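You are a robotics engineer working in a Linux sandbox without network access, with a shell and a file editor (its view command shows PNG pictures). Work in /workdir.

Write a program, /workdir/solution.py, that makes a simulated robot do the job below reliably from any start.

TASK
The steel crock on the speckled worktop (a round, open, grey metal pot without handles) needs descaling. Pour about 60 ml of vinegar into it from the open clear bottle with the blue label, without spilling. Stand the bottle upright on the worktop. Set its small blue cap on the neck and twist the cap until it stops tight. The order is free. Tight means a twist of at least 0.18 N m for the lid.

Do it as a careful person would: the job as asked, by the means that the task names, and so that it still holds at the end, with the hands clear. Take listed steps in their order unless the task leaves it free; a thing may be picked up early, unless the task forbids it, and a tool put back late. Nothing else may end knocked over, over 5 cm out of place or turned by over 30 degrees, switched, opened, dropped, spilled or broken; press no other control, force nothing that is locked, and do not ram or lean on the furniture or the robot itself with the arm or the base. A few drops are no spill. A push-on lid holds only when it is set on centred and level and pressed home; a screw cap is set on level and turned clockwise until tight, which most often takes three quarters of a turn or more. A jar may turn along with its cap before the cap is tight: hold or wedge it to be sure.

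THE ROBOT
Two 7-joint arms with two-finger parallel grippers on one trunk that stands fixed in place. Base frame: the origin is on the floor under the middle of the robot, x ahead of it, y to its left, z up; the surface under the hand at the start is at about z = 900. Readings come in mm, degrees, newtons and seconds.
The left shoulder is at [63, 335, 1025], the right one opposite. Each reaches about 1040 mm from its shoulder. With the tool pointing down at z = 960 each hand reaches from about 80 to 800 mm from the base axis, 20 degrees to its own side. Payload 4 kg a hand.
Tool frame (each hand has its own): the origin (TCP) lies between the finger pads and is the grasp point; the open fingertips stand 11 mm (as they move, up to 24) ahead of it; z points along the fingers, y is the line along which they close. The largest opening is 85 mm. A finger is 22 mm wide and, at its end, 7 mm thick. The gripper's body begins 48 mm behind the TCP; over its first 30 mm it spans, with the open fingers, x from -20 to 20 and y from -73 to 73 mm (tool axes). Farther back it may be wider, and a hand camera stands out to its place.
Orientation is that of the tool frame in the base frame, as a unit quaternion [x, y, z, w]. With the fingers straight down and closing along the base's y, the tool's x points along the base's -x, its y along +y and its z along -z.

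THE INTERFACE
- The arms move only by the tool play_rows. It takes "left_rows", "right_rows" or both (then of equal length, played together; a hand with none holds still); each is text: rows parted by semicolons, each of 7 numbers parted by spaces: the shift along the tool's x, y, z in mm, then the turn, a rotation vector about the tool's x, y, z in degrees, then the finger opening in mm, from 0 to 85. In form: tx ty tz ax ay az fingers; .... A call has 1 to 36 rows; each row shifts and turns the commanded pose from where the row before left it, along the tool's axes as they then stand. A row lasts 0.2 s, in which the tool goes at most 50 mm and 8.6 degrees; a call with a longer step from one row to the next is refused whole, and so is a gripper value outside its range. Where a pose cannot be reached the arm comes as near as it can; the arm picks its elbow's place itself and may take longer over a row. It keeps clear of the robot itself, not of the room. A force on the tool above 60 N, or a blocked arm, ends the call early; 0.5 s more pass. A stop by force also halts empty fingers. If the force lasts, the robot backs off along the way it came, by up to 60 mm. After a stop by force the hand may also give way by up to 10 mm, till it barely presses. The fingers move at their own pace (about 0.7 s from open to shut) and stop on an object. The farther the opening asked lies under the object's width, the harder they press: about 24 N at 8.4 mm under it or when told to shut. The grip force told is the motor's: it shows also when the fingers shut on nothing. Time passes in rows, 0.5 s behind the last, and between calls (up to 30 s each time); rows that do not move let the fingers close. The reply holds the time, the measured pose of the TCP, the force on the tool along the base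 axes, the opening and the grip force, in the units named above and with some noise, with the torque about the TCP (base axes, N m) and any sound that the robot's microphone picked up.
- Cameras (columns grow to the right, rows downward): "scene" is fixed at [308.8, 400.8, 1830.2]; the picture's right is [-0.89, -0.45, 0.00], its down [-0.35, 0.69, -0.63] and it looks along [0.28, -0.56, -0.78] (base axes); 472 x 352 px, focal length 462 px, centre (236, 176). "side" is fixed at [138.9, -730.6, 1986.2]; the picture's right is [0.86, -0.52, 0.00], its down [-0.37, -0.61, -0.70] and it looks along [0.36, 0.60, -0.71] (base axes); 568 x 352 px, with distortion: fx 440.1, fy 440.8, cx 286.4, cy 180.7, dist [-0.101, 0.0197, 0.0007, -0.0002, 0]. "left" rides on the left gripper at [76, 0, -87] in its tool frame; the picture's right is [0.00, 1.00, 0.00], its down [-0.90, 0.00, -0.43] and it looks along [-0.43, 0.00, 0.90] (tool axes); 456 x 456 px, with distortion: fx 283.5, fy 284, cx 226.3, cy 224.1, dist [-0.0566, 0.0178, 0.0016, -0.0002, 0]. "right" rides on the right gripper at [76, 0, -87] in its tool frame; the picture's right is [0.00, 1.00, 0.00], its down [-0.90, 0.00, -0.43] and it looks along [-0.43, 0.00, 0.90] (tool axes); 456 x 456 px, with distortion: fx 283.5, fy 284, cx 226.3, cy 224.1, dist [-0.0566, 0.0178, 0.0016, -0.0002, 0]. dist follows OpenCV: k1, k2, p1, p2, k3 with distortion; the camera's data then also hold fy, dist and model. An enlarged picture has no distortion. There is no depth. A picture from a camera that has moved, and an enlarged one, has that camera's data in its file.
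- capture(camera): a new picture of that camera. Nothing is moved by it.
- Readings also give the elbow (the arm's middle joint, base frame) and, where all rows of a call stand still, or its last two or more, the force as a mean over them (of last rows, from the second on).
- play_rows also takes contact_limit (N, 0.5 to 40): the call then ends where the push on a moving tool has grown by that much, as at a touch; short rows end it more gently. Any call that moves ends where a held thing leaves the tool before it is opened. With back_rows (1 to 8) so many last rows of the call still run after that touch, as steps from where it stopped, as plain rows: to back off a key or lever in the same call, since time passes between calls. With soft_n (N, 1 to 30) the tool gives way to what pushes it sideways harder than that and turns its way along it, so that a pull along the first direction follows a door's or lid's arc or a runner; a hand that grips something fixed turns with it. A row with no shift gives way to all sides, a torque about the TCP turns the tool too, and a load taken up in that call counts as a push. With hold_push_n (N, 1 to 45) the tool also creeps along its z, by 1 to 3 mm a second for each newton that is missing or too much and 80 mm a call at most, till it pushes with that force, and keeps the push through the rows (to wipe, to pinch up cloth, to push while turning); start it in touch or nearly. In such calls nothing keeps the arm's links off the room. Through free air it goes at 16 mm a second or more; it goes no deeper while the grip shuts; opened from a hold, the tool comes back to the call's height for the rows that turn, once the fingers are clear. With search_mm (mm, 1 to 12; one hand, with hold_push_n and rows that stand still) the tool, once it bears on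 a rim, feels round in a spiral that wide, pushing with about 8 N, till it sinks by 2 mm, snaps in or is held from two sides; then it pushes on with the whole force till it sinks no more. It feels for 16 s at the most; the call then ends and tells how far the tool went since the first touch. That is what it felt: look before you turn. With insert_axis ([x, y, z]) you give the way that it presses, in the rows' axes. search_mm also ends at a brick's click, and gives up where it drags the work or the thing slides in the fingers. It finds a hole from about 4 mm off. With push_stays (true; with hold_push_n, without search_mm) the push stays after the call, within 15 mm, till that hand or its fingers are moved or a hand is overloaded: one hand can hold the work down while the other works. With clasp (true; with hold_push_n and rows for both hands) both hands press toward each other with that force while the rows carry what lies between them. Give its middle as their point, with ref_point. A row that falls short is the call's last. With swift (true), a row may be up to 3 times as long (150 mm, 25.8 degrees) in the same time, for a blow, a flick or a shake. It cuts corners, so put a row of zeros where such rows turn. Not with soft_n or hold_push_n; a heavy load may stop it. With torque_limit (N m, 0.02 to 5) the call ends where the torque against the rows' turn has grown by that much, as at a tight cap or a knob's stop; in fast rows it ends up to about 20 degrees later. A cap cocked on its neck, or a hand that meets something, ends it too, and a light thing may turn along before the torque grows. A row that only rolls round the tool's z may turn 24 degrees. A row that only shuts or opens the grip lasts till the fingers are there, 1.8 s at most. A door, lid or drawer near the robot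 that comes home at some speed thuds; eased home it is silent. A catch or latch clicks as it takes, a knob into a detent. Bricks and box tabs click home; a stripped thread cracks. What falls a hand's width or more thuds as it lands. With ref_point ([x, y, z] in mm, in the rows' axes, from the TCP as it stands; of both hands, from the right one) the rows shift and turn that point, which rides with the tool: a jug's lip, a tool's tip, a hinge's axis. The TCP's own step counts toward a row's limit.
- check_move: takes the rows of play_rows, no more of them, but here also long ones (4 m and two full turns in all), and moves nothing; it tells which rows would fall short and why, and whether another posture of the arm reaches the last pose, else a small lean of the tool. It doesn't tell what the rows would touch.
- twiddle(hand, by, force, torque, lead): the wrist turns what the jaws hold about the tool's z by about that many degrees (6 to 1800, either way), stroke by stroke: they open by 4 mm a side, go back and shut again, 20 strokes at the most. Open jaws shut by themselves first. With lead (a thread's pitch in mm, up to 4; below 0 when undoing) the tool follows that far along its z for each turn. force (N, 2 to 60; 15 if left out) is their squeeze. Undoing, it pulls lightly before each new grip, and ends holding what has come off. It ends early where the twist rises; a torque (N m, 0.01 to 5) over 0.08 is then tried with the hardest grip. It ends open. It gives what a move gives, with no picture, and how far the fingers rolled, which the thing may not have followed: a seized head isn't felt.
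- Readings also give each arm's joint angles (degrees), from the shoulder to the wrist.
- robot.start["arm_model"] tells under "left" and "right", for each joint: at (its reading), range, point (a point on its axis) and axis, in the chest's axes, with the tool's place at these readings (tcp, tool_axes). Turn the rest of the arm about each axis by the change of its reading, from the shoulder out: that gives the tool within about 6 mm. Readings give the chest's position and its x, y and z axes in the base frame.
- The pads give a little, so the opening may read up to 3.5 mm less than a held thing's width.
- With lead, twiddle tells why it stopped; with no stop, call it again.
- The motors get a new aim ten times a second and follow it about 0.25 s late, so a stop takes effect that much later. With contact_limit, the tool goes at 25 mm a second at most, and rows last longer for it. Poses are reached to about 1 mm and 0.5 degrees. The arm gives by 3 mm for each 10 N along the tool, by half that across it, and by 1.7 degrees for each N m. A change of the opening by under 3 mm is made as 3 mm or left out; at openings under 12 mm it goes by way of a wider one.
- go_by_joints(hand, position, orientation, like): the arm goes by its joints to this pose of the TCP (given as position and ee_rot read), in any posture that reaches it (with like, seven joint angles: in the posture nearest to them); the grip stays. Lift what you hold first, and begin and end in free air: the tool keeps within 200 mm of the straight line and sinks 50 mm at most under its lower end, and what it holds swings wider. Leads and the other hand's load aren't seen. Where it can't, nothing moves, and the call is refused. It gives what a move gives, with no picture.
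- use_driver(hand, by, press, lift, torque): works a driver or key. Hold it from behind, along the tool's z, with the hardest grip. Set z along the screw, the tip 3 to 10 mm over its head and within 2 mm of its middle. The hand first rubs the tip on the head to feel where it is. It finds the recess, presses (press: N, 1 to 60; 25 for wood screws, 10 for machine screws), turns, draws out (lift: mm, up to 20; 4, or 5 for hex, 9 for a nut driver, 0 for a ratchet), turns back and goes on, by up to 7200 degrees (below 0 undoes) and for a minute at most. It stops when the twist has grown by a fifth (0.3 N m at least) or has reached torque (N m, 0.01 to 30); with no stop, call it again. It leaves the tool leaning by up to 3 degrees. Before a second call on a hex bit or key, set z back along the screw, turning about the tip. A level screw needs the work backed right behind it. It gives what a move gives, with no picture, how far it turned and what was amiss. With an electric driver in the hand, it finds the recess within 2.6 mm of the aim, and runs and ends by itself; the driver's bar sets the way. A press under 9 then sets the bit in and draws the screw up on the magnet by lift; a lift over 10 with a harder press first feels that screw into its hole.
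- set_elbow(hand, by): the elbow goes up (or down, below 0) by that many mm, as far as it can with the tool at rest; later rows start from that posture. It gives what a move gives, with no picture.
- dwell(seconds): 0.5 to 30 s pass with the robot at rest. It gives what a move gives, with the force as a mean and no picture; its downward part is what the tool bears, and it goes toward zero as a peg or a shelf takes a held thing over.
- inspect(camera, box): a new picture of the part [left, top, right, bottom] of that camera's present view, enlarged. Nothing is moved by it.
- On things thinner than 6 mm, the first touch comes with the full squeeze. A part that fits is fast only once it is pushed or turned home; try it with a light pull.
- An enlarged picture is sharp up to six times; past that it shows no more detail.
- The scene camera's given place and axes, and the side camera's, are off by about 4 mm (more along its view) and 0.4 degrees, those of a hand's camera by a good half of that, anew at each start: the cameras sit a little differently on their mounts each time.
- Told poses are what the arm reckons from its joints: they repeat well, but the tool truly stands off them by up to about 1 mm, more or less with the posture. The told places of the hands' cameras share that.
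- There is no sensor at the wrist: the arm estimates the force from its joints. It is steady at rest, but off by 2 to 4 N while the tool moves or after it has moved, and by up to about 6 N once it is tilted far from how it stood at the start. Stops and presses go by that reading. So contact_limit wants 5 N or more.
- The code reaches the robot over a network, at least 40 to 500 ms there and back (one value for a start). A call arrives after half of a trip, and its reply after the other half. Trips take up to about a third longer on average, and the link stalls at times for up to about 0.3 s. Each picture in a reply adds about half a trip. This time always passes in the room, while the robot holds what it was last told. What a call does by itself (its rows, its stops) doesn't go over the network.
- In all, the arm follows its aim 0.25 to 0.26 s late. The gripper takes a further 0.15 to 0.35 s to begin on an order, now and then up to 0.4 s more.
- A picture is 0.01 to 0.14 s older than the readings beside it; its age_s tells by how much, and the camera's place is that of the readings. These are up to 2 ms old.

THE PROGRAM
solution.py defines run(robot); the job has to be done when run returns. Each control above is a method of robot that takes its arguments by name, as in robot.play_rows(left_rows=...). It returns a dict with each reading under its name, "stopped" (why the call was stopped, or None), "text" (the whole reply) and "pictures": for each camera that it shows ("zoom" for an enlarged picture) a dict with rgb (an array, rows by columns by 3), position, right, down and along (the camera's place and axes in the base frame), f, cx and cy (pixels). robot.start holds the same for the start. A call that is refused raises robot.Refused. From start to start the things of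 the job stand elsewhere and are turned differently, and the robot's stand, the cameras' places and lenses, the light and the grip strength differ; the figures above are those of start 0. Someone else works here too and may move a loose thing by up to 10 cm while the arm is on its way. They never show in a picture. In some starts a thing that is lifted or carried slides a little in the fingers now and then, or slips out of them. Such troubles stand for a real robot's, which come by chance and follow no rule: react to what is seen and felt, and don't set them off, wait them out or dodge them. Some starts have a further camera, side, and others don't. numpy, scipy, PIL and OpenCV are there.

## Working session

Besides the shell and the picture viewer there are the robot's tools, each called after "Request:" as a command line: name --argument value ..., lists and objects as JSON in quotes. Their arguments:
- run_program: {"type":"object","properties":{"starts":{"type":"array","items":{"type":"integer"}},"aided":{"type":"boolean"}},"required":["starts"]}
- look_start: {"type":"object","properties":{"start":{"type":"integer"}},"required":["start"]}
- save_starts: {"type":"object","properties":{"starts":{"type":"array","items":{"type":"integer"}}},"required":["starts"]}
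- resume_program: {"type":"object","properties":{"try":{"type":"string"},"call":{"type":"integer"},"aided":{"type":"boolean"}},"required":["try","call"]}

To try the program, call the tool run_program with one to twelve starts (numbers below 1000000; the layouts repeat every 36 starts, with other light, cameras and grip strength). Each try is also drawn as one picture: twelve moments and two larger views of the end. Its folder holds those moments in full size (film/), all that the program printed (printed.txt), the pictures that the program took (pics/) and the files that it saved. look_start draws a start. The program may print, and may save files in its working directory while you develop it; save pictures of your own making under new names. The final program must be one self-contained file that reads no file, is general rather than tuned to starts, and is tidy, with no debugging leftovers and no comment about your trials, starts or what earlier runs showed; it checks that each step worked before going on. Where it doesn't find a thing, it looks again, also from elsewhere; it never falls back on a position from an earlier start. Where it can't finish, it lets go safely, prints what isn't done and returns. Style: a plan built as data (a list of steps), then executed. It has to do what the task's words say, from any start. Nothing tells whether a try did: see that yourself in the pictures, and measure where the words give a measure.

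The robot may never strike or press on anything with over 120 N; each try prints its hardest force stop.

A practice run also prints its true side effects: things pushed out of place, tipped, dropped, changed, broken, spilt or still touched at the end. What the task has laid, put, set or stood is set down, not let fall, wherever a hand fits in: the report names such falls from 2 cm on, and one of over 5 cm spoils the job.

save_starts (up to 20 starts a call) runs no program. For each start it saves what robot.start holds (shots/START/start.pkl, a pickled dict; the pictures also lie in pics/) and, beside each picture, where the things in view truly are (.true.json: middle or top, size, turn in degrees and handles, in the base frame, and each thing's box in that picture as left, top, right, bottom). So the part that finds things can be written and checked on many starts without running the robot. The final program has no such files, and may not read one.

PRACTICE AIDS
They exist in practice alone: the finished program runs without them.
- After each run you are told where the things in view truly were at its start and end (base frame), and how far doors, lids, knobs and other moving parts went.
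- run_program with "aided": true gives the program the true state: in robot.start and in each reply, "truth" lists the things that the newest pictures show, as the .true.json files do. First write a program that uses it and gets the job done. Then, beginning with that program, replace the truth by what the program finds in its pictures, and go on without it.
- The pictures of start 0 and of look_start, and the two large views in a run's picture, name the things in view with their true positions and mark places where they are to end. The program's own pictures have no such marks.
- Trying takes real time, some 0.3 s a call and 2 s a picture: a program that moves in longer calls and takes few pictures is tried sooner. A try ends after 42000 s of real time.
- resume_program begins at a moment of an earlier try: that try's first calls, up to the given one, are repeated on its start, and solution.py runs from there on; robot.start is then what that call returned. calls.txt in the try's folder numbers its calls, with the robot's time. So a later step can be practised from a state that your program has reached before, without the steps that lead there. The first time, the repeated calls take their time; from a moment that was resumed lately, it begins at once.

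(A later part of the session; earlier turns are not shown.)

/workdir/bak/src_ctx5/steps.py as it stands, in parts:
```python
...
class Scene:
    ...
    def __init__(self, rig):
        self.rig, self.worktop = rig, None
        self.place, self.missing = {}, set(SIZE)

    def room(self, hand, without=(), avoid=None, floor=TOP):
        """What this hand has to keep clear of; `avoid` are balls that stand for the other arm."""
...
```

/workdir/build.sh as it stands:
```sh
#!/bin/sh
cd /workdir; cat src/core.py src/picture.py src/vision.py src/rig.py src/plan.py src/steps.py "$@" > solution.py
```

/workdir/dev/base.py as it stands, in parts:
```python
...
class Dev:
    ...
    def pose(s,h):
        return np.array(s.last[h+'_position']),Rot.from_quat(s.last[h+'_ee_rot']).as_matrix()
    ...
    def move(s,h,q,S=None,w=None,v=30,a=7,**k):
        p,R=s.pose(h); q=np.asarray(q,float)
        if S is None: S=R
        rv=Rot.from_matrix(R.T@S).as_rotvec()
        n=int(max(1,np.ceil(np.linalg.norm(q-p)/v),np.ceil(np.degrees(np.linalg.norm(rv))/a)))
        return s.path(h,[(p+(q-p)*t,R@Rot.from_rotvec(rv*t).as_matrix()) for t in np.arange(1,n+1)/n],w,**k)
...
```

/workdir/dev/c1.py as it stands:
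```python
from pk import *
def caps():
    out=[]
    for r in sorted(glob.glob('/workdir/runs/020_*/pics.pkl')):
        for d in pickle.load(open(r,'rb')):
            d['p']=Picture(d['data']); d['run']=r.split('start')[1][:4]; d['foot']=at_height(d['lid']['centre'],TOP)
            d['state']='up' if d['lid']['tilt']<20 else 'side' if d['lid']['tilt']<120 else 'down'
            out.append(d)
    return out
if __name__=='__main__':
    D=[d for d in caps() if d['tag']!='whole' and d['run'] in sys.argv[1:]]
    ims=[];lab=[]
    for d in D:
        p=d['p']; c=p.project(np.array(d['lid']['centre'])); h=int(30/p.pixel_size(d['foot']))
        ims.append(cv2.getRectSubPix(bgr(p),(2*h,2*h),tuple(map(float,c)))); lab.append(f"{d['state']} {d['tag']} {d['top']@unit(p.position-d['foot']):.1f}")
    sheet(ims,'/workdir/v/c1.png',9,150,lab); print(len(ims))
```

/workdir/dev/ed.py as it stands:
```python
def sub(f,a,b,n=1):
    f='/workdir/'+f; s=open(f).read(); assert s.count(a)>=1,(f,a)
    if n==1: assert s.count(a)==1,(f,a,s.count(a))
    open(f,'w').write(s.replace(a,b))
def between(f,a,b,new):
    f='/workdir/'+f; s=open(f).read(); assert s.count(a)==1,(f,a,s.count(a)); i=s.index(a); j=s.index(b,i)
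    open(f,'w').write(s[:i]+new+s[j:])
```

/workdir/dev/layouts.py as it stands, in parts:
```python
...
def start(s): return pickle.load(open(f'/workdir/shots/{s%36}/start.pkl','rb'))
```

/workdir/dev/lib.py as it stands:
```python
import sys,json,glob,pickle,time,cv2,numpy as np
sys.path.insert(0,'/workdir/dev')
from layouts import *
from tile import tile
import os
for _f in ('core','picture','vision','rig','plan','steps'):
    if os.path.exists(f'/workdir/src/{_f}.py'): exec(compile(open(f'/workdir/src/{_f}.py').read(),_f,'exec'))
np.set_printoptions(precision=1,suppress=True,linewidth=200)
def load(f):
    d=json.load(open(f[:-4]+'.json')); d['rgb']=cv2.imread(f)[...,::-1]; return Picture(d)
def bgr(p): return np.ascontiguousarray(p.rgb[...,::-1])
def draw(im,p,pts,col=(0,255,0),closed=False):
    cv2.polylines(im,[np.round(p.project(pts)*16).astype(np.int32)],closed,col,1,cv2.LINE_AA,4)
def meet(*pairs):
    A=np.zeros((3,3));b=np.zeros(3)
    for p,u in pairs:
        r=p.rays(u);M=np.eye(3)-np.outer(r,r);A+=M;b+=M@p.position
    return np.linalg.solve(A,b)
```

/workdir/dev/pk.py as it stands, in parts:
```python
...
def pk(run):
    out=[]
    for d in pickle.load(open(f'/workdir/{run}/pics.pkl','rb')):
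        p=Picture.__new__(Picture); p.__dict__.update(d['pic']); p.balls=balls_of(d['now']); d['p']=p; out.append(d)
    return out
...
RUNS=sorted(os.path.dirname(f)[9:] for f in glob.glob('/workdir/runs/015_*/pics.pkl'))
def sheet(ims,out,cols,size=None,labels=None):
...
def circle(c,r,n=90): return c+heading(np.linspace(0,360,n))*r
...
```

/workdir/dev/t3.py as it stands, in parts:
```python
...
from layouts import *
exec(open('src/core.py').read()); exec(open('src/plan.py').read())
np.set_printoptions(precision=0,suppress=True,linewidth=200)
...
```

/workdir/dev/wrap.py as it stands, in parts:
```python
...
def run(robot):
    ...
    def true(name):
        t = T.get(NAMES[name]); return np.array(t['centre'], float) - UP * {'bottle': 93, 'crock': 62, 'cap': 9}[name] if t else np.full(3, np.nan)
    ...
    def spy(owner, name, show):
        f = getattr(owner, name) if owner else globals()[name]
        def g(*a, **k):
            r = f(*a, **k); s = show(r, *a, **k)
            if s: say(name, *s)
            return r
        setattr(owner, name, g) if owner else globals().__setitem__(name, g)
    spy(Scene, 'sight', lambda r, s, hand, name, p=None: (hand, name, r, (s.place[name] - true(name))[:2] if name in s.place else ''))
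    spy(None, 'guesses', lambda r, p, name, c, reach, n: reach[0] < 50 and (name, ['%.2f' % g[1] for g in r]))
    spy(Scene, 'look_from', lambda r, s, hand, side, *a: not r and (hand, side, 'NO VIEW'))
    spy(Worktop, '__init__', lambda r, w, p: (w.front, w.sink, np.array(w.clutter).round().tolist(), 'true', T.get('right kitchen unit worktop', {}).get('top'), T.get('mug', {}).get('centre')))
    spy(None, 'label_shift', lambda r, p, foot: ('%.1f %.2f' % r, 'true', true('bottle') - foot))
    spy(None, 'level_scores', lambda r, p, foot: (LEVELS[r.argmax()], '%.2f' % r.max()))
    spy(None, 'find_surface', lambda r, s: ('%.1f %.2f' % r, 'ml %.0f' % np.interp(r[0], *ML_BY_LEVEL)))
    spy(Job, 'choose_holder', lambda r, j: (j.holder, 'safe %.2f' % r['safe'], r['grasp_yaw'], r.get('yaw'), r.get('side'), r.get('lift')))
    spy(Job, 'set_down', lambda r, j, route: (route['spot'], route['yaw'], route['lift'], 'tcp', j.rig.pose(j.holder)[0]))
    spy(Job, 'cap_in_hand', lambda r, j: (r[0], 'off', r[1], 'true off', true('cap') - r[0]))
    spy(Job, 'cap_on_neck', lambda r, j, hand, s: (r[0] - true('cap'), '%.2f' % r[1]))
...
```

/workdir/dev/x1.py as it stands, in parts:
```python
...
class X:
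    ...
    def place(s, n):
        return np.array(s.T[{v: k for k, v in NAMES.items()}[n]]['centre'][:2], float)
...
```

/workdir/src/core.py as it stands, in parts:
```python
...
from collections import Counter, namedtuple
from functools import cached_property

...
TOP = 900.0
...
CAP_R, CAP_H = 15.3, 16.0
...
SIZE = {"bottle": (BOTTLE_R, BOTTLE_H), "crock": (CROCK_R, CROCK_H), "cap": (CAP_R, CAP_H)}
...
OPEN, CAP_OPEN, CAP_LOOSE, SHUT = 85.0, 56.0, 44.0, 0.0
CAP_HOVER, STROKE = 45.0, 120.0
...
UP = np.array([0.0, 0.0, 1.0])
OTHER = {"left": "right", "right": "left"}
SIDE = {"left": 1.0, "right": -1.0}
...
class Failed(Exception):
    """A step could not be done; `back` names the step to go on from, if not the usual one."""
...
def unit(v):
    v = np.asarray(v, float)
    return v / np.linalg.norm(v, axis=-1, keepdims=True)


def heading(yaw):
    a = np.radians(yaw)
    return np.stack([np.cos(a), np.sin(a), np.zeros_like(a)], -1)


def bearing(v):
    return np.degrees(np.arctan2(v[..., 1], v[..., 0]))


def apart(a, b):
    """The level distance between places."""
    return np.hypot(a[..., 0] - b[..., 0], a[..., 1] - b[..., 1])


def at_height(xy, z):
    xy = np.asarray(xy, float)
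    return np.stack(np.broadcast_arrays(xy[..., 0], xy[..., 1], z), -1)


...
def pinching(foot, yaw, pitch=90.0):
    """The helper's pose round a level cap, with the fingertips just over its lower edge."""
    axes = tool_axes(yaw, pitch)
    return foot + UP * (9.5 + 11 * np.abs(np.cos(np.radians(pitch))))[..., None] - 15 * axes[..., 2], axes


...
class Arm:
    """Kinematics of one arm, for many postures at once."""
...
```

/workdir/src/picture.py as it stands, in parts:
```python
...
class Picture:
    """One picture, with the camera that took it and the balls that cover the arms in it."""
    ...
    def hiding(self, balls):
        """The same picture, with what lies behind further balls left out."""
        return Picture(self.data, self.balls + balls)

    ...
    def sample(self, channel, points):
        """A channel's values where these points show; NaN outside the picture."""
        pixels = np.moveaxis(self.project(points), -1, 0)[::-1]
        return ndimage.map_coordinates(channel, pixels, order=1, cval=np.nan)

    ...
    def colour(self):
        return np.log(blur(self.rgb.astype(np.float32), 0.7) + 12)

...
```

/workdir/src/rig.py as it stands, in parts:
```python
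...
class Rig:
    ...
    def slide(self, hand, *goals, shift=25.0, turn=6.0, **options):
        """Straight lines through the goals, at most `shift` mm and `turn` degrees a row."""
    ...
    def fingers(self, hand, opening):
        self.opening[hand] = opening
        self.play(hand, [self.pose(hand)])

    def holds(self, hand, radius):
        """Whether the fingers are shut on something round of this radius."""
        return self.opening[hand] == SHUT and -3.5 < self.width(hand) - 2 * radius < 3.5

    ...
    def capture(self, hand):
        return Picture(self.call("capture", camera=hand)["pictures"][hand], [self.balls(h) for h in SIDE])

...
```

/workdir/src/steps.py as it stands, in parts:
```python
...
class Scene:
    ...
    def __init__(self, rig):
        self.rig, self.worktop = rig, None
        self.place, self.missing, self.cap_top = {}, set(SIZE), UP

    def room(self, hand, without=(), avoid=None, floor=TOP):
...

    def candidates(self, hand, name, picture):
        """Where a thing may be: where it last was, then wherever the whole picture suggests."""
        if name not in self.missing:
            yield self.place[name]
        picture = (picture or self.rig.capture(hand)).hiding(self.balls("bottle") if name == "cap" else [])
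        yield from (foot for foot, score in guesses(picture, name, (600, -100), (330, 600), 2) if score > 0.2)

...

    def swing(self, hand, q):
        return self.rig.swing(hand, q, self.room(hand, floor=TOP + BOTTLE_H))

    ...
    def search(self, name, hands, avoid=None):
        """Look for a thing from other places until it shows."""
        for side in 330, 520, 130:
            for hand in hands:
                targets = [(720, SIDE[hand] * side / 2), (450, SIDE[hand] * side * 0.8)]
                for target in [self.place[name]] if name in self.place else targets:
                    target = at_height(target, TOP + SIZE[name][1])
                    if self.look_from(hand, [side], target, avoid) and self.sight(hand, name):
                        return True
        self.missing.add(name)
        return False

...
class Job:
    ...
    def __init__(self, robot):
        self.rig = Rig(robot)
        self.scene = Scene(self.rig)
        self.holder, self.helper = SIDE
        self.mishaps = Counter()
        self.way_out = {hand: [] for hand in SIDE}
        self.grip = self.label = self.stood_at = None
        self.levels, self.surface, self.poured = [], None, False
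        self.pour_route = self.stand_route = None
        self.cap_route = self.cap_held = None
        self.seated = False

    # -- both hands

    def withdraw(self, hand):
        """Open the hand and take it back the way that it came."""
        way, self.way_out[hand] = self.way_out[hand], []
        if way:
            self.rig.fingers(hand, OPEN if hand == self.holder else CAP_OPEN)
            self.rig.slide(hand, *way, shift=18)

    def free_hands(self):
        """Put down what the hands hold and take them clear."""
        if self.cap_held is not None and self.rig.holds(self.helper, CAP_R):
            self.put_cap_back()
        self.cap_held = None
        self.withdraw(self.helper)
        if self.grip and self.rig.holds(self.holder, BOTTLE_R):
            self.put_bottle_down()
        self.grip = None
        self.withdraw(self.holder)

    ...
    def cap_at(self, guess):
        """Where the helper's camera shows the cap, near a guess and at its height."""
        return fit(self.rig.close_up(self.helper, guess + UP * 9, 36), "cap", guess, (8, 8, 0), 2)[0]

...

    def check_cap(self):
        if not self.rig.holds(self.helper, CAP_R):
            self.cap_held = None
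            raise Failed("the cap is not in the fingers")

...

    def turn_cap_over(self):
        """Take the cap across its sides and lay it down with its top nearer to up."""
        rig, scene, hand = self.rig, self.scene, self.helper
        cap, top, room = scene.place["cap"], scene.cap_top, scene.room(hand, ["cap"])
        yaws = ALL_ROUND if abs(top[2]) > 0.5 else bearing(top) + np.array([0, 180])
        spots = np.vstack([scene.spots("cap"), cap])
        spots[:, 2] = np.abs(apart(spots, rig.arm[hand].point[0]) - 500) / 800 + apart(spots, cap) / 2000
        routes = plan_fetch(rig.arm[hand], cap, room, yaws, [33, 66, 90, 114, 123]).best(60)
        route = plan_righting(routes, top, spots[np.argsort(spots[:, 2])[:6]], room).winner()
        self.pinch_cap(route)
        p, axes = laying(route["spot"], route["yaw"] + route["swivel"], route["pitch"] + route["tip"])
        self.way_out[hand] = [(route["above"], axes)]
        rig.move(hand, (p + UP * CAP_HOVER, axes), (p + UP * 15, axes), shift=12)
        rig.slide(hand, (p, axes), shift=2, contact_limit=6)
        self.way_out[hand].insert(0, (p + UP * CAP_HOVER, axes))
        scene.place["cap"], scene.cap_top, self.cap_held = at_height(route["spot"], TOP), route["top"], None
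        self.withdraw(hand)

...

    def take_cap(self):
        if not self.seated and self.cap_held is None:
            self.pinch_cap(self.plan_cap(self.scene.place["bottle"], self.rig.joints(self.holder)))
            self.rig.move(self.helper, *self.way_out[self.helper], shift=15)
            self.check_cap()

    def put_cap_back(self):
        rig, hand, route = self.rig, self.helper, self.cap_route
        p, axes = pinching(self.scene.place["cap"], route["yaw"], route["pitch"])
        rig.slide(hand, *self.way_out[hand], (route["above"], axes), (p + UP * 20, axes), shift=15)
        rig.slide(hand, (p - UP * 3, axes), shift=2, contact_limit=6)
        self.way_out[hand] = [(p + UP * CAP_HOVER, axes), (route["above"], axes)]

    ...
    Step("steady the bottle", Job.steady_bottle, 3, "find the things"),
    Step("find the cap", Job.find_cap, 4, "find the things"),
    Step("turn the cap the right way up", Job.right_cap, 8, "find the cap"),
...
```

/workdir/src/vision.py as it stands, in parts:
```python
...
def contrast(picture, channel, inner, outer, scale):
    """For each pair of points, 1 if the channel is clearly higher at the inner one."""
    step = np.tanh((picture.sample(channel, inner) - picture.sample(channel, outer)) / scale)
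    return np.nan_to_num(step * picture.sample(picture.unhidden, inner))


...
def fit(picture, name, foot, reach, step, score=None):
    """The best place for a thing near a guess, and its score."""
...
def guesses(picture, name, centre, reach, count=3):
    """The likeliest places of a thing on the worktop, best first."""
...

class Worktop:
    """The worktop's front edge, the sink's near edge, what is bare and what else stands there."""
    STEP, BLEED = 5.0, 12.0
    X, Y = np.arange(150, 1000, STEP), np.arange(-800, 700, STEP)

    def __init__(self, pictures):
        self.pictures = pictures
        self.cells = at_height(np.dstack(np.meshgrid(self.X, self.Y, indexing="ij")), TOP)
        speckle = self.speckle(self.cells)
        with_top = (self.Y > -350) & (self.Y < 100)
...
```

View /workdir/v/c1.png

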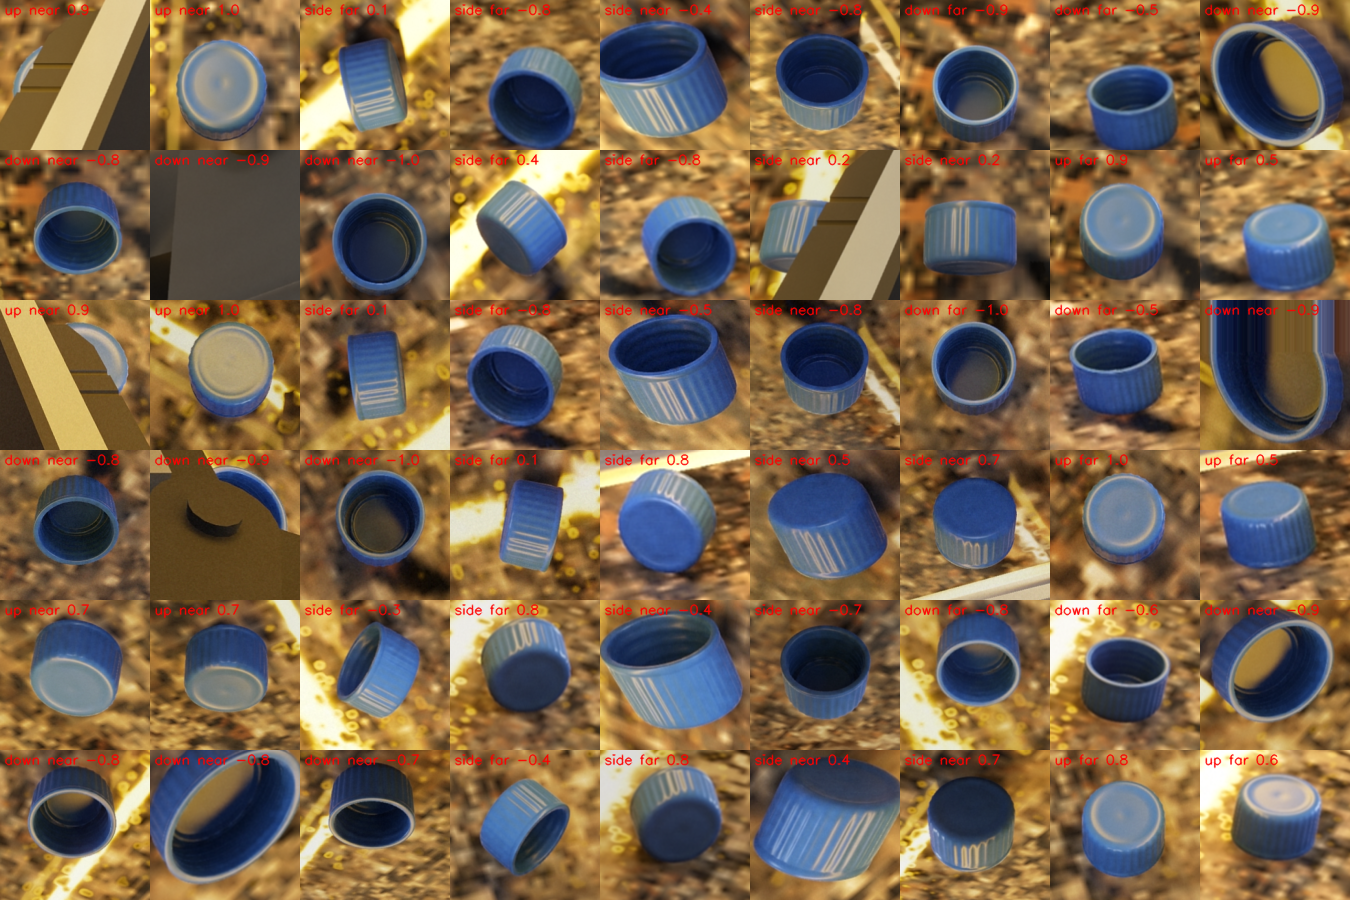

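```bash
cd /workdir/dev; python3 - <<'E'
from ed import *
sub('src/vision.py','''class Worktop:
''','''def round_cap(picture, feet, axis, angles, radius, along):
    """Points round caps on this axis; `along` counts from the middle toward the end that shows."""
    middles = feet + UP * (CAP_H / 2 if axis[2] else CAP_R)
    view = picture.position - middles
    axis = np.outer(np.sign(view @ axis), axis)
    across = unit(np.cross(axis, view))
    local = heading(angles) * radius + np.multiply.outer(along, UP)
    return middles[:, None] + local @ np.stack([np.cross(across, axis), across, axis], 1)


def fallen_score(picture, feet, margin, axis):
    """How much of the outline of a cap on this axis, and of the edge of its end, shows at each of these places."""
    angles = np.r_[np.arange(-170, 180, 20), [-90, 90] * 3]
    along = np.r_[np.where(np.abs(angles[:18]) < 90, -1, 1), np.repeat([-0.6, 0, 0.6], 2)]
    inner, outer = (round_cap(picture, feet, axis, angles, CAP_R + off, along * (CAP_H / 2 + off)) for off in (-margin, margin))
    on_end = round_cap(picture, feet, axis, np.arange(-60, 61, 15), CAP_R - 4, CAP_H / 2)
    on_wall = round_cap(picture, feet, axis, np.arange(-60, 61, 15), CAP_R, CAP_H / 2 - 3)
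    edge = np.abs(contrast(picture, picture.light, on_end, on_wall, 0.25).mean(-1))
    return contrast(picture, picture.blue, inner, outer, 0.4).mean(-1) * (0.85 + 0.15 * edge)


def fallen_cap(picture, guess):
    """The place of a cap that may lie any way up, its score, and where its closed top points."""
    foot, score, axis = max(((*fit(picture, "cap", guess, (14, 14, 0), 3.5, partial(fallen_score, axis=axis)), axis)
                             for axis in [UP, *heading(np.arange(0, 180, 10))]), key=lambda found: found[1])
    rings = [round_cap(picture, foot[None], axis, np.arange(0, 360, 10), CAP_R - inset, CAP_H / 2 + 1)[0]
             for inset in np.arange(0, 6.5, 0.5)]
    shade = np.nan_to_num(picture.sample(picture.colour[..., 2], rings))
    hollow = np.median(shade[:5].max(0) - shade[-5:].mean(0))
    return foot, score, axis * np.sign((picture.position - foot) @ axis) * (-1 if hollow > 0.3 else 1), hollow


class Worktop:
''')
sub('src/core.py','from functools import cached_property','from functools import cached_property, partial')
E
cat > c2.py <<'E'
from c1 import *
D=[d for d in caps() if d['tag']!='whole']
for r in RUNS:
    for d in pk(r):
        if d['tag'] in('cap_above','cap_hover_z'):
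            t=[t for t in d['truth'] if t['name']=='lid'] if isinstance(d['truth'],list) else [d['truth']['lid']]
            if t and t[0]['centre'][2]<912: D.append(dict(p=d['p'],run=r[-4:],state='up',tag=d['tag'],top=UP,foot=at_height(t[0]['centre'],TOP)))
rows=[]
for d in D:
    p=d['p']; g=guesses(p,'cap',d['foot']+[5,-7,0],(24,24),1)
    if not g: continue
    t=time.time(); foot,score,top,h=fallen_cap(p,g[0][0]); true=d['top'] if d['state']=='side' else UP*(1 if d['state']=='up' else -1)
    dot=true@unit(p.position-d['foot']-UP*12); ang=np.degrees(np.arccos(np.clip(top@true,-1,1)))
    rows.append((d['state'],dot,f"{d['run']} {d['state']:4} {d['tag'][:5]:5} dot {dot:5.2f} up {g[0][1]:.2f} sc {score:.2f} ang {ang:3.0f} err {apart(foot,d['foot']):4.1f} hollow {h:5.2f} {'<<<' if ang>12 and score>0.4 else ''}",score,ang,h))
print(time.time()-t)
for s in 'up','down','side':
    R=[r for r in rows if r[0]==s]; G=[r for r in R if r[3]>0.5]
    print(s,len(R),len(G),'wrong',sum(r[4]>12 for r in G),'hollow open',np.sort([r[5] for r in G if r[1]<0]).round(2).tolist()[:8],'closed',np.sort([r[5] for r in G if r[1]>0]).round(2).tolist()[-8:],'score',np.percentile([r[3] for r in G],[0,10,50]).round(2).tolist())
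    for r in sorted(R):
        if r[3]<0.6 or r[4]>12 or len(sys.argv)>1 and s=='side': print('  ',r[2])
E
python3 c2.py
```

```text
Traceback (most recent call last):
  File "/workdir/dev/c2.py", line 6, in <module>
    t=[t for t in d['truth'] if t['name']=='lid'] if isinstance(d['truth'],list) else [d['truth']['lid']]
                                                                ~^^^^^^^^^
KeyError: 'truth'
```

```bash
cd /workdir/dev; python3 - <<'E'
from pk import *
d=pk(RUNS[0])[-5]; print({k:(type(v).__name__) for k,v in d.items()}); print(d.get('T',{}).get('lid'))
E
```

```text
{'tag': 'str', 'cam': 'str', 'pic': 'dict', 'T': 'dict', 'now': 'dict', 'p': 'Picture'}
{'name': 'lid', 'centre': [393.0, -158.0, 1082.0], 'size': [32.0, 32.0, 18.0], 'yaw': 179.0, 'tilt': 0, 'foot_top_z': [1073.0, 1091.0]}
```

```bash
cd /workdir/dev; sed -i "s/t=\[t for t in d\['truth'\].*/t=[d['T']['lid']]/" c2.py; python3 c2.py v
```

```text
0.1050105094909668
up 38 35 wrong 0 hollow open [] closed [0.019999999552965164, 0.029999999329447746, 0.029999999329447746, 0.029999999329447746, 0.029999999329447746, 0.03999999910593033, 0.05000000074505806, 0.09000000357627869] score [0.62, 0.88, 0.96]
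   3538 up   near  dot  0.89 up 0.52 sc 0.39 ang   0 err  2.8 hollow  0.03 
   3575 up   near  dot  0.89 up 0.51 sc 0.46 ang   0 err  2.8 hollow -0.04 
   3501 up   near  dot  0.90 up 0.25 sc 0.32 ang  90 err  4.6 hollow  0.01 
down 30 24 wrong 1 hollow open [0.2199999988079071, 0.3199999928474426, 0.49000000953674316, 0.5899999737739563, 0.5899999737739563, 0.6499999761581421, 0.6700000166893005, 0.6800000071525574] closed [] score [0.52, 0.77, 0.89]
   3651 down near  dot -0.95 up 0.44 sc 0.40 ang  90 err  4.7 hollow -0.20 
   3538 down near  dot -0.94 up 0.61 sc 0.52 ang   0 err  1.3 hollow  0.68 
   3501 down near  dot -0.91 up 0.14 sc 0.24 ang  90 err 33.8 hollow  0.03 
   3690 down near  dot -0.90 up 0.10 sc 0.26 ang  90 err 40.9 hollow  0.03 
   3538 down near  dot -0.90 up 0.40 sc 0.44 ang  90 err  6.1 hollow  0.10 <<<
   3651 down near  dot -0.90 up 0.49 sc 0.35 ang  90 err 22.3 hollow  0.01 
   3690 down near  dot -0.86 up 0.58 sc 0.48 ang  90 err  3.9 hollow  0.03 <<<
   3613 down far   dot -0.78 up 0.99 sc 0.90 ang 180 err  2.0 hollow  0.22 <<<
side 40 37 wrong 6 hollow open [0.07999999821186066, 0.14000000059604645, 0.20000000298023224, 0.25999999046325684, 0.30000001192092896, 0.3100000023841858, 0.4000000059604645, 0.4099999964237213] closed [0.12999999523162842, 0.15000000596046448, 0.15000000596046448, 0.15000000596046448, 0.1599999964237213, 0.18000000715255737, 0.1899999976158142, 0.4399999976158142] score [0.66, 0.77, 0.95]
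   3501 side far   dot -0.84 up 0.70 sc 0.99 ang   0 err 15.0 hollow  0.50 
   3538 side far   dot -0.83 up 0.57 sc 0.98 ang   0 err  3.7 hollow  0.51 
   3501 side far   dot -0.83 up 0.59 sc 0.98 ang   0 err 15.5 hollow  0.59 
   3651 side far   dot -0.82 up 0.75 sc 0.98 ang   0 err  1.0 hollow  0.53 
   3651 side far   dot -0.81 up 0.67 sc 0.98 ang   0 err  0.6 hollow  0.53 
   3651 side near  dot -0.79 up 0.66 sc 0.98 ang   0 err  1.8 hollow  0.54 
   3501 side near  dot -0.79 up 0.90 sc 0.66 ang 180 err  2.3 hollow  0.14 <<<
   3538 side near  dot -0.79 up 0.68 sc 0.99 ang   0 err  4.1 hollow  0.40 
   3613 side near  dot -0.79 up 0.65 sc 0.98 ang   0 err  1.6 hollow  0.44 
   3690 side far   dot -0.65 up 0.97 sc 0.99 ang   0 err  1.5 hollow  0.53 
   3538 side near  dot -0.48 up 0.76 sc 0.99 ang   0 err  1.7 hollow  0.31 
   3501 side near  dot -0.45 up 0.76 sc 0.92 ang   0 err  4.9 hollow  0.55 
   3651 side near  dot -0.45 up 0.73 sc 0.98 ang   0 err  1.9 hollow  0.57 
   3613 side near  dot -0.41 up 0.71 sc 0.98 ang 180 err  1.3 hollow  0.20 <<<
   3613 side far   dot -0.37 up 0.72 sc 0.98 ang 180 err  0.7 hollow  0.26 <<<
   3690 side far   dot -0.37 up 0.64 sc 0.91 ang   0 err  1.1 hollow  0.41 
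   3613 side far   dot -0.34 up 0.71 sc 0.98 ang 180 err  1.7 hollow  0.08 <<<
   3690 side near  dot -0.25 up 0.46 sc 0.92 ang 180 err  3.0 hollow  0.30 <<<
   3690 side near  dot -0.14 up 0.13 sc 0.24 ang  70 err 42.1 hollow  0.02 
   3538 side far   dot  0.08 up 0.44 sc 0.85 ang   0 err  0.8 hollow -0.01 
   3538 side far   dot  0.10 up 0.46 sc 0.85 ang   0 err  2.3 hollow -0.07 
   3501 side far   dot  0.15 up 0.71 sc 0.78 ang   0 err  5.1 hollow  0.01 
   3690 side near  dot  0.19 up 0.31 sc 0.37 ang   0 err  4.2 hollow  0.01 
   3501 side near  dot  0.25 up 0.42 sc 0.77 ang   0 err  5.3 hollow  0.10 
   3690 side near  dot  0.25 up 0.44 sc 0.70 ang   0 err  2.3 hollow  0.18 
   3501 side near  dot  0.26 up 0.36 sc 0.41 ang   0 err  5.6 hollow  0.03 
   3651 side far   dot  0.27 up 0.60 sc 0.87 ang   0 err  2.8 hollow  0.08 
   3501 side far   dot  0.37 up 0.56 sc 0.77 ang 180 err  1.9 hollow  0.44 <<<
   3613 side near  dot  0.37 up 0.67 sc 0.95 ang   0 err  1.2 hollow  0.09 
   3690 side far   dot  0.43 up 0.75 sc 0.87 ang   0 err  2.1 hollow  0.16 
   3651 side far   dot  0.52 up 0.86 sc 0.97 ang   0 err  3.5 hollow  0.13 
   3538 side near  dot  0.52 up 0.85 sc 0.90 ang   0 err  0.7 hollow -0.05 
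   3651 side near  dot  0.57 up 0.79 sc 0.90 ang   0 err  3.1 hollow  0.15 
   3690 side far   dot  0.70 up 0.94 sc 0.96 ang   0 err  3.5 hollow  0.00 
   3613 side near  dot  0.79 up 0.66 sc 0.94 ang   0 err  1.5 hollow  0.15 
   3538 side near  dot  0.79 up 0.64 sc 0.96 ang   0 err  0.5 hollow  0.01 
   3651 side near  dot  0.79 up 0.60 sc 0.93 ang   0 err  3.2 hollow  0.19 
   3613 side far   dot  0.79 up 0.71 sc 0.94 ang   0 err  6.9 hollow  0.15 
   3613 side far   dot  0.80 up 0.70 sc 0.95 ang   0 err  8.2 hollow  0.12 
   3538 side far   dot  0.83 up 0.56 sc 0.94 ang   0 err  5.2 hollow  0.01 core:67: RuntimeWarning: invalid value encountered in divide
```

```bash
cd /workdir/dev; cat > c3.py <<'E'
from c1 import *
D=[d for d in caps() if d['tag']!='whole']
out=[]
for d in D:
    p=d['p']; g=guesses(p,'cap',d['foot']+[5,-7,0],(24,24),1)
    if not g: continue
    foot,score,top,h=fallen_cap(p,g[0][0]); true=d['top'] if d['state']=='side' else UP*(1 if d['state']=='up' else -1)
    if score<0.6: continue
    dot=true@unit(p.position-d['foot']-UP*12); axis=UP if abs(top[2])>.5 else top
    out.append(dict(p=p,foot=foot,axis=axis,dot=dot,state=d['state'],run=d['run'],tag=d['tag'],h=h))
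pickle.dump([{**o,'p':o['p'].data} for o in out],open('/tmp/c3.pkl','wb'))
ims=[];lab=[]
for o in sorted([o for o in out if o['state']=='side'],key=lambda o:o['dot']):
    u=np.linspace(-19,19,120); X,Y=np.meshgrid(u,u)
    pts=round_cap(o['p'],o['foot'][None],o['axis'],np.degrees(np.arctan2(X,Y)).ravel(),np.hypot(X,Y).reshape(-1,1),CAP_H/2+1)[0]
    im=np.dstack([np.nan_to_num(o['p'].sample(o['p'].rgb[...,i].astype(float),pts)).reshape(120,120) for i in (2,1,0)]).astype(np.uint8).copy()
    cv2.circle(im,(60,60),int(CAP_R/38*120),(0,255,0),1); ims.append(im); lab.append(f"{o['dot']:.2f} {o['h']:.2f}")
sheet(ims,'/workdir/v/c3.png',10,130,lab)
E
python3 c3.py 2>/dev/null
```

```text
(no output)
```

View /workdir/v/c3.png

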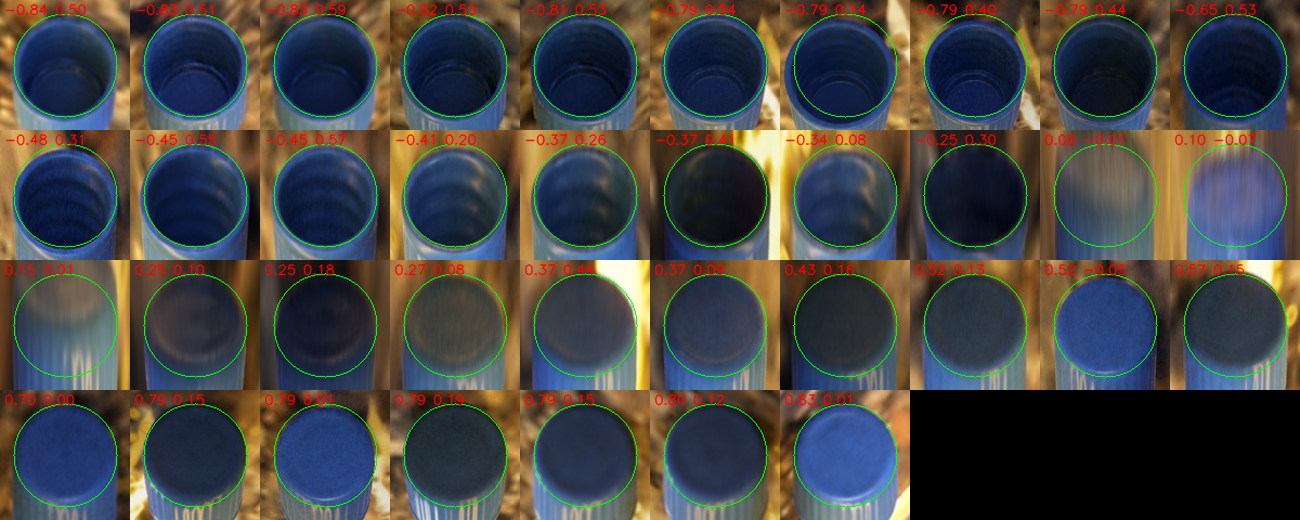

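```bash
cd /workdir/dev; cat > c4.py <<'E'
from c1 import *
O=pickle.load(open('/tmp/c3.pkl','rb'))
for r in RUNS:
    for d in pk(r):
        if d['tag'] in('cap_above','cap_hover_z') and d['T']['lid']['centre'][2]<912:
            foot=at_height(d['T']['lid']['centre'],TOP); g=guesses(d['p'],'cap',foot,(24,24),1)
            if g and g[0][1]>0.6: O.append(dict(p=d['p'],foot=fallen_cap(d['p'],g[0][0])[0],axis=UP,dot=1,state='up',run=r[-4:],tag=d['tag']))
rows=[]
for o in O:
    p=o['p'] if isinstance(o['p'],Picture) else Picture(o['p'])
    rings=np.array([round_cap(p,o['foot'][None],o['axis'],np.arange(-175,180,10),r,CAP_H/2+1)[0] for r in np.arange(2,15.6,0.5)])
    R=np.arange(2,15.6,0.5); A=np.arange(-175,180,10)
    sh=np.nan_to_num(p.sample(p.colour[...,2],rings))
    ins=sh[R<11]; spread=np.percentile(ins,90)-np.percentile(ins,10)
    sides=np.abs(np.abs(A)-90)<40
    rim=np.median((sh[R>13].max(0)-sh[(R>9.5)&(R<12.5)].mean(0))[sides])
    rows.append((o['state'],o['dot'],spread,rim,o['run'],o['tag']))
for s in 'side','down','up':
    R=sorted(r for r in rows if r[0]==s)
    print(s,' '.join('%.1f:%.2f/%.2f'%r[1:4] for r in R))
E
python3 c4.py 2>/dev/null
```

```text
side -0.8:0.42/0.59 -0.8:0.47/0.62 -0.8:0.35/0.63 -0.8:0.40/0.61 -0.8:0.44/0.64 -0.8:0.33/0.60 -0.8:0.27/0.43 -0.8:0.40/0.62 -0.8:0.57/0.61 -0.6:0.39/0.70 -0.5:0.40/0.67 -0.5:0.36/0.72 -0.4:0.35/0.58 -0.4:0.45/0.32 -0.4:0.62/0.32 -0.4:0.39/0.24 -0.3:0.39/0.19 -0.2:0.42/0.29 0.1:0.18/-0.02 0.1:0.20/-0.10 0.1:0.40/-0.02 0.2:0.17/0.08 0.2:0.13/0.18 0.3:0.12/0.08 0.4:0.11/0.32 0.4:0.15/0.12 0.4:0.12/0.12 0.5:0.14/0.09 0.5:0.09/-0.04 0.6:0.15/0.09 0.7:0.10/-0.01 0.8:0.13/0.20 0.8:0.08/-0.00 0.8:0.16/0.26 0.8:0.12/0.11 0.8:0.13/0.11 0.8:0.07/-0.01
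down -1.0:0.48/0.93 -1.0:0.39/0.87 -1.0:0.47/0.97 -1.0:0.23/0.87 -1.0:0.31/0.89 -0.9:0.39/1.01 -0.9:0.36/0.88 -0.9:0.27/0.87 -0.9:0.37/0.87 -0.9:0.20/0.89 -0.8:0.40/0.96 -0.8:0.27/0.55 -0.8:0.32/0.98 -0.8:0.56/0.97 -0.8:0.56/0.92 -0.8:0.40/0.90 -0.8:0.38/0.68 -0.7:0.36/0.78 -0.6:0.46/0.82 -0.6:0.40/0.84 -0.5:0.59/0.48 -0.5:0.51/0.59 -0.5:0.50/0.59
up 0.5:0.04/-0.01 0.5:0.03/-0.05 0.6:0.03/-0.00 0.6:0.04/0.01 0.6:0.09/0.04 0.6:0.05/0.02 0.6:0.05/-0.04 0.7:0.05/-0.02 0.7:0.03/0.00 0.7:0.03/0.01 0.7:0.05/0.04 0.8:0.03/0.01 0.8:0.03/0.04 0.8:0.04/0.00 0.9:0.05/0.03 1.0:0.09/-0.03 1.0:0.07/0.08 1.0:0.08/0.02 1.0:0.04/0.04 1.0:0.04/-0.07 1.0:0.04/0.01 1.0:0.04/0.06 1.0:0.05/-0.02 1.0:0.05/-0.11 1.0:0.06/-0.12 1.0:0.06/-0.05 1.0:0.06/0.00 1.0:0.06/-0.00 1.0:0.07/-0.02 1.0:0.07/0.03 1.0:0.07/-0.11 1.0:0.09/0.05 1.0:0.09/-0.04 1.0:0.09/-0.12
```

```bash
cd /workdir/dev; python3 - <<'E'
from ed import *
between('src/vision.py','    rings = [round_cap(','class Worktop:','''    radii, angles = np.arange(2, CAP_R, 0.5), np.arange(-175, 180, 10)
    end = [round_cap(picture, foot[None], axis, angles, radius, CAP_H / 2 + 1)[0] for radius in radii]
    shade = np.nan_to_num(picture.sample(picture.colour[..., 2], end))
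    # The closed end is plain; the open one is unevenly dark inside a bright rim.
    rim = (shade[radii > 13].max(0) - shade[np.abs(radii - 11) < 1.5].mean(0))[np.abs(np.abs(angles) - 90) < 40]
    hollow = np.ptp(np.percentile(shade[radii < 11], [10, 90])) + np.median(rim) > 0.5
    return foot, score, axis * np.sign((picture.position - foot) @ axis) * (-1 if hollow else 1)


''')
sub('src/vision.py','''    across = unit(np.cross(axis, view))
''','''    across = unit(np.cross(axis, view) + 1e-6)
''')
sub('src/vision.py','''    axis = np.outer(np.sign(view @ axis), axis)
''','''    axis = np.outer(np.copysign(1, view @ axis), axis)
''')
sub('src/steps.py','''        self.place, self.missing, self.cap_top = {}, set(SIZE), UP
''','''        self.place, self.missing = {}, set(SIZE)
        self.cap_top, self.cap_handled = UP, False
''')
between('src/steps.py','    def candidates(','    def swing(','''    def candidates(self, hand, name, picture, hidden):
        """Where a thing may be: where it last was, then wherever the whole picture suggests."""
        if name not in self.missing:
            yield self.place[name]
        picture = (picture or self.rig.capture(hand)).hiding(hidden)
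        yield from (foot for foot, score in guesses(picture, name, (600, -100), (330, 600), 2) if score > 0.2)

    def sight(self, hand, name, picture=None):
        """Whether this hand's camera shows the thing from where it is; its place is kept."""
        looks, confirmed = self.LOOKS[name], False
        hidden = self.balls("bottle") if name == "cap" else []
        for guess in self.candidates(hand, name, picture, hidden):
            middle, (centres, radii) = guess + UP * looks.height, self.rig.balls(OTHER[hand])
            close_up = self.rig.close_up(hand, middle, looks.radius)
            nearer = (centres - middle) @ (close_up.position - middle) > 0
            close_up, top = close_up.hiding([(centres[nearer], radii[nearer])]), self.cap_top
            for foot, score in guesses(close_up, name, guess, (24, 24), 1):
                if name == "cap" and self.cap_handled:
                    foot, score, top = fallen_cap(close_up, foot)
                if score > looks.sure:
                    self.place[name], self.cap_top = foot, top
                    self.missing.discard(name)
                    return True
                confirmed |= name not in self.missing and score > looks.again and apart(foot, self.place[name]) < 20
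        return confirmed

    def lose_cap(self):
        """From here on the cap has to be looked for anew, and it may lie any way up."""
        self.missing.add("cap")
        self.cap_handled = True

''')
sub('src/steps.py','''                targets = [(720, SIDE[hand] * side / 2), (450, SIDE[hand] * side * 0.8)]
                for target in [self.place[name]] if name in self.place else targets:
''','''                targets = [self.place[name]] if name in self.place else []
                if len(hands) > 1 or not targets:
                    targets += [(720, SIDE[hand] * side / 2), (450, SIDE[hand] * side * 0.8)]
                for target in targets:
''')
between('src/steps.py','    def check_cap(self):','    def turn_cap_over(','''    def has_cap(self):
        return self.cap_held is not None and self.rig.holds(self.helper, CAP_R)

    def check_cap(self):
        if not self.rig.holds(self.helper, CAP_R):
            raise Failed("the cap is not in the fingers")

    def find_cap(self):
        scene, hand = self.scene, self.helper
        if self.seated or self.has_cap():
            return
        self.cap_held = None
        self.withdraw(hand)
        if "cap" in scene.missing and not (scene.sight(hand, "cap") or scene.search("cap", [hand])):
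            raise Failed("the cap is not to be seen")

    def pinch_cap(self, route):
        """Come down over the cap along the route, look at it, shut the fingers on it and lift it a little."""
        rig, scene, hand = self.rig, self.scene, self.helper
        if not route:
            self.mishaps[self.holder] += 1
            raise Failed("there is no free way with the cap", "find the things")
        self.cap_route, planned, top = route, scene.place["cap"], scene.cap_top
        rig.fingers(hand, CAP_OPEN)
        if not scene.swing(hand, route["posture"]):
            raise Failed("there is no free way to the cap")
        p, axes = pinching(planned, route["yaw"], route["pitch"])
        self.way_out[hand] = [(p + UP * CAP_HOVER, axes), (route["above"], axes)]
        rig.move(hand, self.way_out[hand][0], shift=20)
        if not scene.sight(hand, "cap"):
            scene.missing.add("cap")
            raise Failed("the cap is not where it was")
        cap = scene.place["cap"]
        if apart(cap, planned) > 20 or scene.cap_top @ top < 0.97:
            raise Failed("the cap lies otherwise now")
        p, axes = pinching(cap, route["yaw"], route["pitch"])
        rig.move(hand, (p + UP * 28, axes), shift=10)
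        rig.slide(hand, (p, axes), shift=4, contact_limit=8)
        rig.fingers(hand, SHUT)
        scene.lose_cap()
        self.check_cap()
        p, axes = rig.pose(hand)
        self.cap_held = axes.T @ (self.cap_at(cap) - p)
        rig.move(hand, self.way_out[hand][0], shift=8)
        self.way_out[hand] = self.way_out[hand][1:]
        self.check_cap()

''')
between('src/steps.py','''        scene.place["cap"], scene.cap_top, self.cap_held =''','    def take_cap(','''        scene.place["cap"], self.cap_held = at_height(route["spot"], TOP), None

    def right_cap(self):
        for _ in range(4):
            if self.scene.cap_top[2] > 0.5:
                return
            self.turn_cap_over()
            self.find_cap()
        raise Failed("the cap stays the wrong way up")

''')
sub('src/steps.py','''        if self.cap_held is not None and self.rig.holds(self.helper, CAP_R):
            self.put_cap_back()''','''        if self.has_cap():
            self.put_cap_back()''')
sub('src/steps.py','''            self.seated = False
            self.scene.missing.add("cap")
''','''            self.seated = False
''')
sub('src/steps.py','Job.find_cap, 4,','Job.find_cap, 3,')
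sub('dev/wrap.py',"""    spy(Scene, 'look_from',""","""    spy(None, 'fallen_cap', lambda r, p, g: ((r[0] - true('cap'))[:2], '%.2f' % r[1], r[2], '%.0f' % bearing(r[2]), 'true', T.get('lid', {}).get('yaw'), T.get('lid', {}).get('tilt')))
    spy(Job, 'turn_cap_over', lambda r, j: [{k: np.round(j.cap_route[k], 1).tolist() for k in ('yaw', 'pitch', 'swivel', 'tip', 'spot', 'safe')}])
    spy(Scene, 'look_from',""")
E
cat > c5.py <<'E'
from c1 import *
for d in caps():
    if d['tag']=='whole':
        arms={h:Arm(start(int(d['run'])%36),h) for h in SIDE}
        balls=[(lambda c,r:(c[0],r))(*arms[h].balls(d['joints'][h],d['width'][h])) for h in SIDE]
        g=guesses(d['p'].hiding(balls),'cap',(600,-100),(330,600),2)
        print(d['run'],d['state'],[('%.0f'%apart(f,d['foot']),'%.2f'%s) for f,s in g])
E
python3 c5.py; sed -n '/def find_cap(self)/,/def cap_on_neck/p' ../src/steps.py
```

```text
3501 side [('12', '0.84'), ('538', '0.44')]
3501 down [('3', '0.95'), ('215', '0.32')]
3501 side [('2', '0.81'), ('425', '0.51')]
3501 up [('1', '0.96'), ('277', '0.37')]
3538 side [('5', '0.85'), ('279', '0.22')]
3538 down [('3', '0.95'), ('173', '0.27')]
3538 side [('4', '0.85'), ('404', '0.77')]
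3538 up [('3', '0.96'), ('195', '0.24')]
3613 side [('5', '0.98'), ('381', '0.57')]
3613 down [('3', '0.99'), ('386', '0.61')]
3613 side [('7', '0.97'), ('254', '0.67')]
3613 up [('2', '0.98'), ('251', '0.68')]
3651 side [('7', '0.88'), ('30', '0.17')]
3651 down [('3', '0.95'), ('23', '0.45')]
3651 side [('10', '0.97'), ('406', '0.52')]
3651 up [('3', '0.95'), ('379', '0.70')]
3690 side [('158', '0.83'), ('6', '0.82')]
3690 down [('2', '0.97'), ('160', '0.75')]
3690 side [('9', '0.97'), ('171', '0.83')]
3690 up [('3', '0.98'), ('168', '0.75')]
    def find_cap(self):
        scene, hand = self.scene, self.helper
        if self.seated or self.has_cap():
            return
        self.cap_held = None
        self.withdraw(hand)
        if "cap" in scene.missing and not (scene.sight(hand, "cap") or scene.search("cap", [hand])):
            raise Failed("the cap is not to be seen")

    def pinch_cap(self, route):
        """Come down over the cap along the route, look at it, shut the fingers on it and lift it a little."""
        rig, scene, hand = self.rig, self.scene, self.helper
        if not route:
            self.mishaps[self.holder] += 1
            raise Failed("there is no free way with the cap", "find the things")
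        self.cap_route, planned, top = route, scene.place["cap"], scene.cap_top
        rig.fingers(hand, CAP_OPEN)
        if not scene.swing(hand, route["posture"]):
            raise Failed("there is no free way to the cap")
        p, axes = pinching(planned, route["yaw"], route["pitch"])
        self.way_out[hand] = [(p + UP * CAP_HOVER, axes), (route["above"], axes)]
        rig.move(hand, self.way_out[hand][0], shift=20)
        if not scene.sight(hand, "cap"):
            scene.missing.add("cap")
            raise Failed("the cap is not where it was")
        cap = scene.place["cap"]
        if apart(cap, planned) > 20 or scene.cap_top @ top < 0.97:
            raise Failed("the cap lies otherwise now")
        p, axes = pinching(cap, route["yaw"], route["pitch"])
        rig.move(hand, (p + UP * 28, axes), shift=10)
        rig.slide(hand, (p, axes), shift=4, contact_limit=8)
        rig.fingers(hand, SHUT)
        scene.lose_cap()
        self.check_cap()
        p, axes = rig.pose(hand)
        self.cap_held = axes.T @ (self.cap_at(cap) - p)
        rig.move(hand, self.way_out[hand][0], shift=8)
        self.way_out[hand] = self.way_out[hand][1:]
        self.check_cap()

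    def turn_cap_over(self):
        """Take the cap across its sides and lay it down with its top nearer to up."""
        rig, scene, hand = self.rig, self.scene, self.helper
        cap, top, room = scene.place["cap"], scene.cap_top, scene.room(hand, ["cap"])
        yaws = ALL_ROUND if abs(top[2]) > 0.5 else bearing(top) + np.array([0, 180])
        spots = np.vstack([scene.spots("cap"), cap])
        spots[:, 2] = np.abs(apart(spots, rig.arm[hand].point[0]) - 500) / 800 + apart(spots, cap) / 2000
        routes = plan_fetch(rig.arm[hand], cap, room, yaws, [33, 66, 90, 114, 123]).best(60)
        route = plan_righting(routes, top, spots[np.argsort(spots[:, 2])[:6]], room).winner()
        self.pinch_cap(route)
        p, axes = laying(route["spot"], route["yaw"] + route["swivel"], route["pitch"] + route["tip"])
        self.way_out[hand] = [(route["above"], axes)]
        rig.move(hand, (p + UP * CAP_HOVER, axes), (p + UP * 15, axes), shift=12)
        rig.slide(hand, (p, axes), shift=2, contact_limit=6)
        self.way_out[hand].insert(0, (p + UP * CAP_HOVER, axes))
        scene.place["cap"], self.cap_held = at_height(route["spot"], TOP), None

    def right_cap(self):
        for _ in range(4):
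            if self.scene.cap_top[2] > 0.5:
                return
            self.turn_cap_over()
            self.find_cap()
        raise Failed("the cap stays the wrong way up")

    def take_cap(self):
        if not self.seated and self.cap_held is None:
            self.pinch_cap(self.plan_cap(self.scene.place["bottle"], self.rig.joints(self.holder)))
            self.rig.move(self.helper, *self.way_out[self.helper], shift=15)
            self.check_cap()

    def put_cap_back(self):
        rig, hand, route = self.rig, self.helper, self.cap_route
        p, axes = pinching(self.scene.place["cap"], route["yaw"], route["pitch"])
        rig.slide(hand, *self.way_out[hand], (route["above"], axes), (p + UP * 20, axes), shift=15)
        rig.slide(hand, (p - UP * 3, axes), shift=2, contact_limit=6)
        self.way_out[hand] = [(p + UP * CAP_HOVER, axes), (route["above"], axes)]

    def seat_cap(self):
        """Line the cap up with the ring on the neck, and let it feel its way down onto the thread."""
        rig, hand, route, bottle = self.rig, self.helper, self.cap_route, self.scene.place["bottle"]
        if self.seated:
            return
        over, axes = over_ring(bottle, route["neck_yaw"], route["pitch"])
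        p, now = rig.pose(hand)
        self.way_out[hand] = [(over, axes)]
        rig.move(hand, (at_height(p, over[2]), now), (over, axes), shift=15)
        self.check_cap()
        # A cap that seems shifted may have slid sideways or upward, so each try believes another share.
        tries, off = self.mishaps["seat"], self.cap_in_hand()[1]
        neck, score = fit(rig.close_up(hand, bottle + UP * RING_HIGH, 45), "bottle", bottle, (16, 16, 0), 2)
        aim = (neck if score > 0.3 else bottle) - off * (0.5, 0.0, 1.0)[tries % 3] + heading(120.0 * tries) * 3 * (tries > 2)
        rig.move(hand, *[(at_height(aim, TOP + CAP_ON_RIM + gap) - axes @ self.cap_held, axes) for gap in (22, 10)], shift=8)
        rig.play(hand, [rig.pose(hand)] * 2, hold_push_n=6, search_mm=4, insert_axis=(axes.T @ -UP).tolist())
        sunk = -rig.now.get(f"the {hand} tool went since the first touch", [0, 0, 0])[2]
        self.check_cap()
        foot, off = self.cap_in_hand()
        gap = abs(foot[2] - TOP - CAP_SEATED)
        if not (8 < sunk < 16 and gap < 9 or gap < 4 and np.linalg.norm(off) < 2.5):
            self.mishaps["seat"] += 1
            raise Failed("the cap did not sink onto the neck")
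        self.seated, self.cap_held = True, None
        self.scene.place.pop("cap")

    def cap_on_neck(self, hand, score):
```

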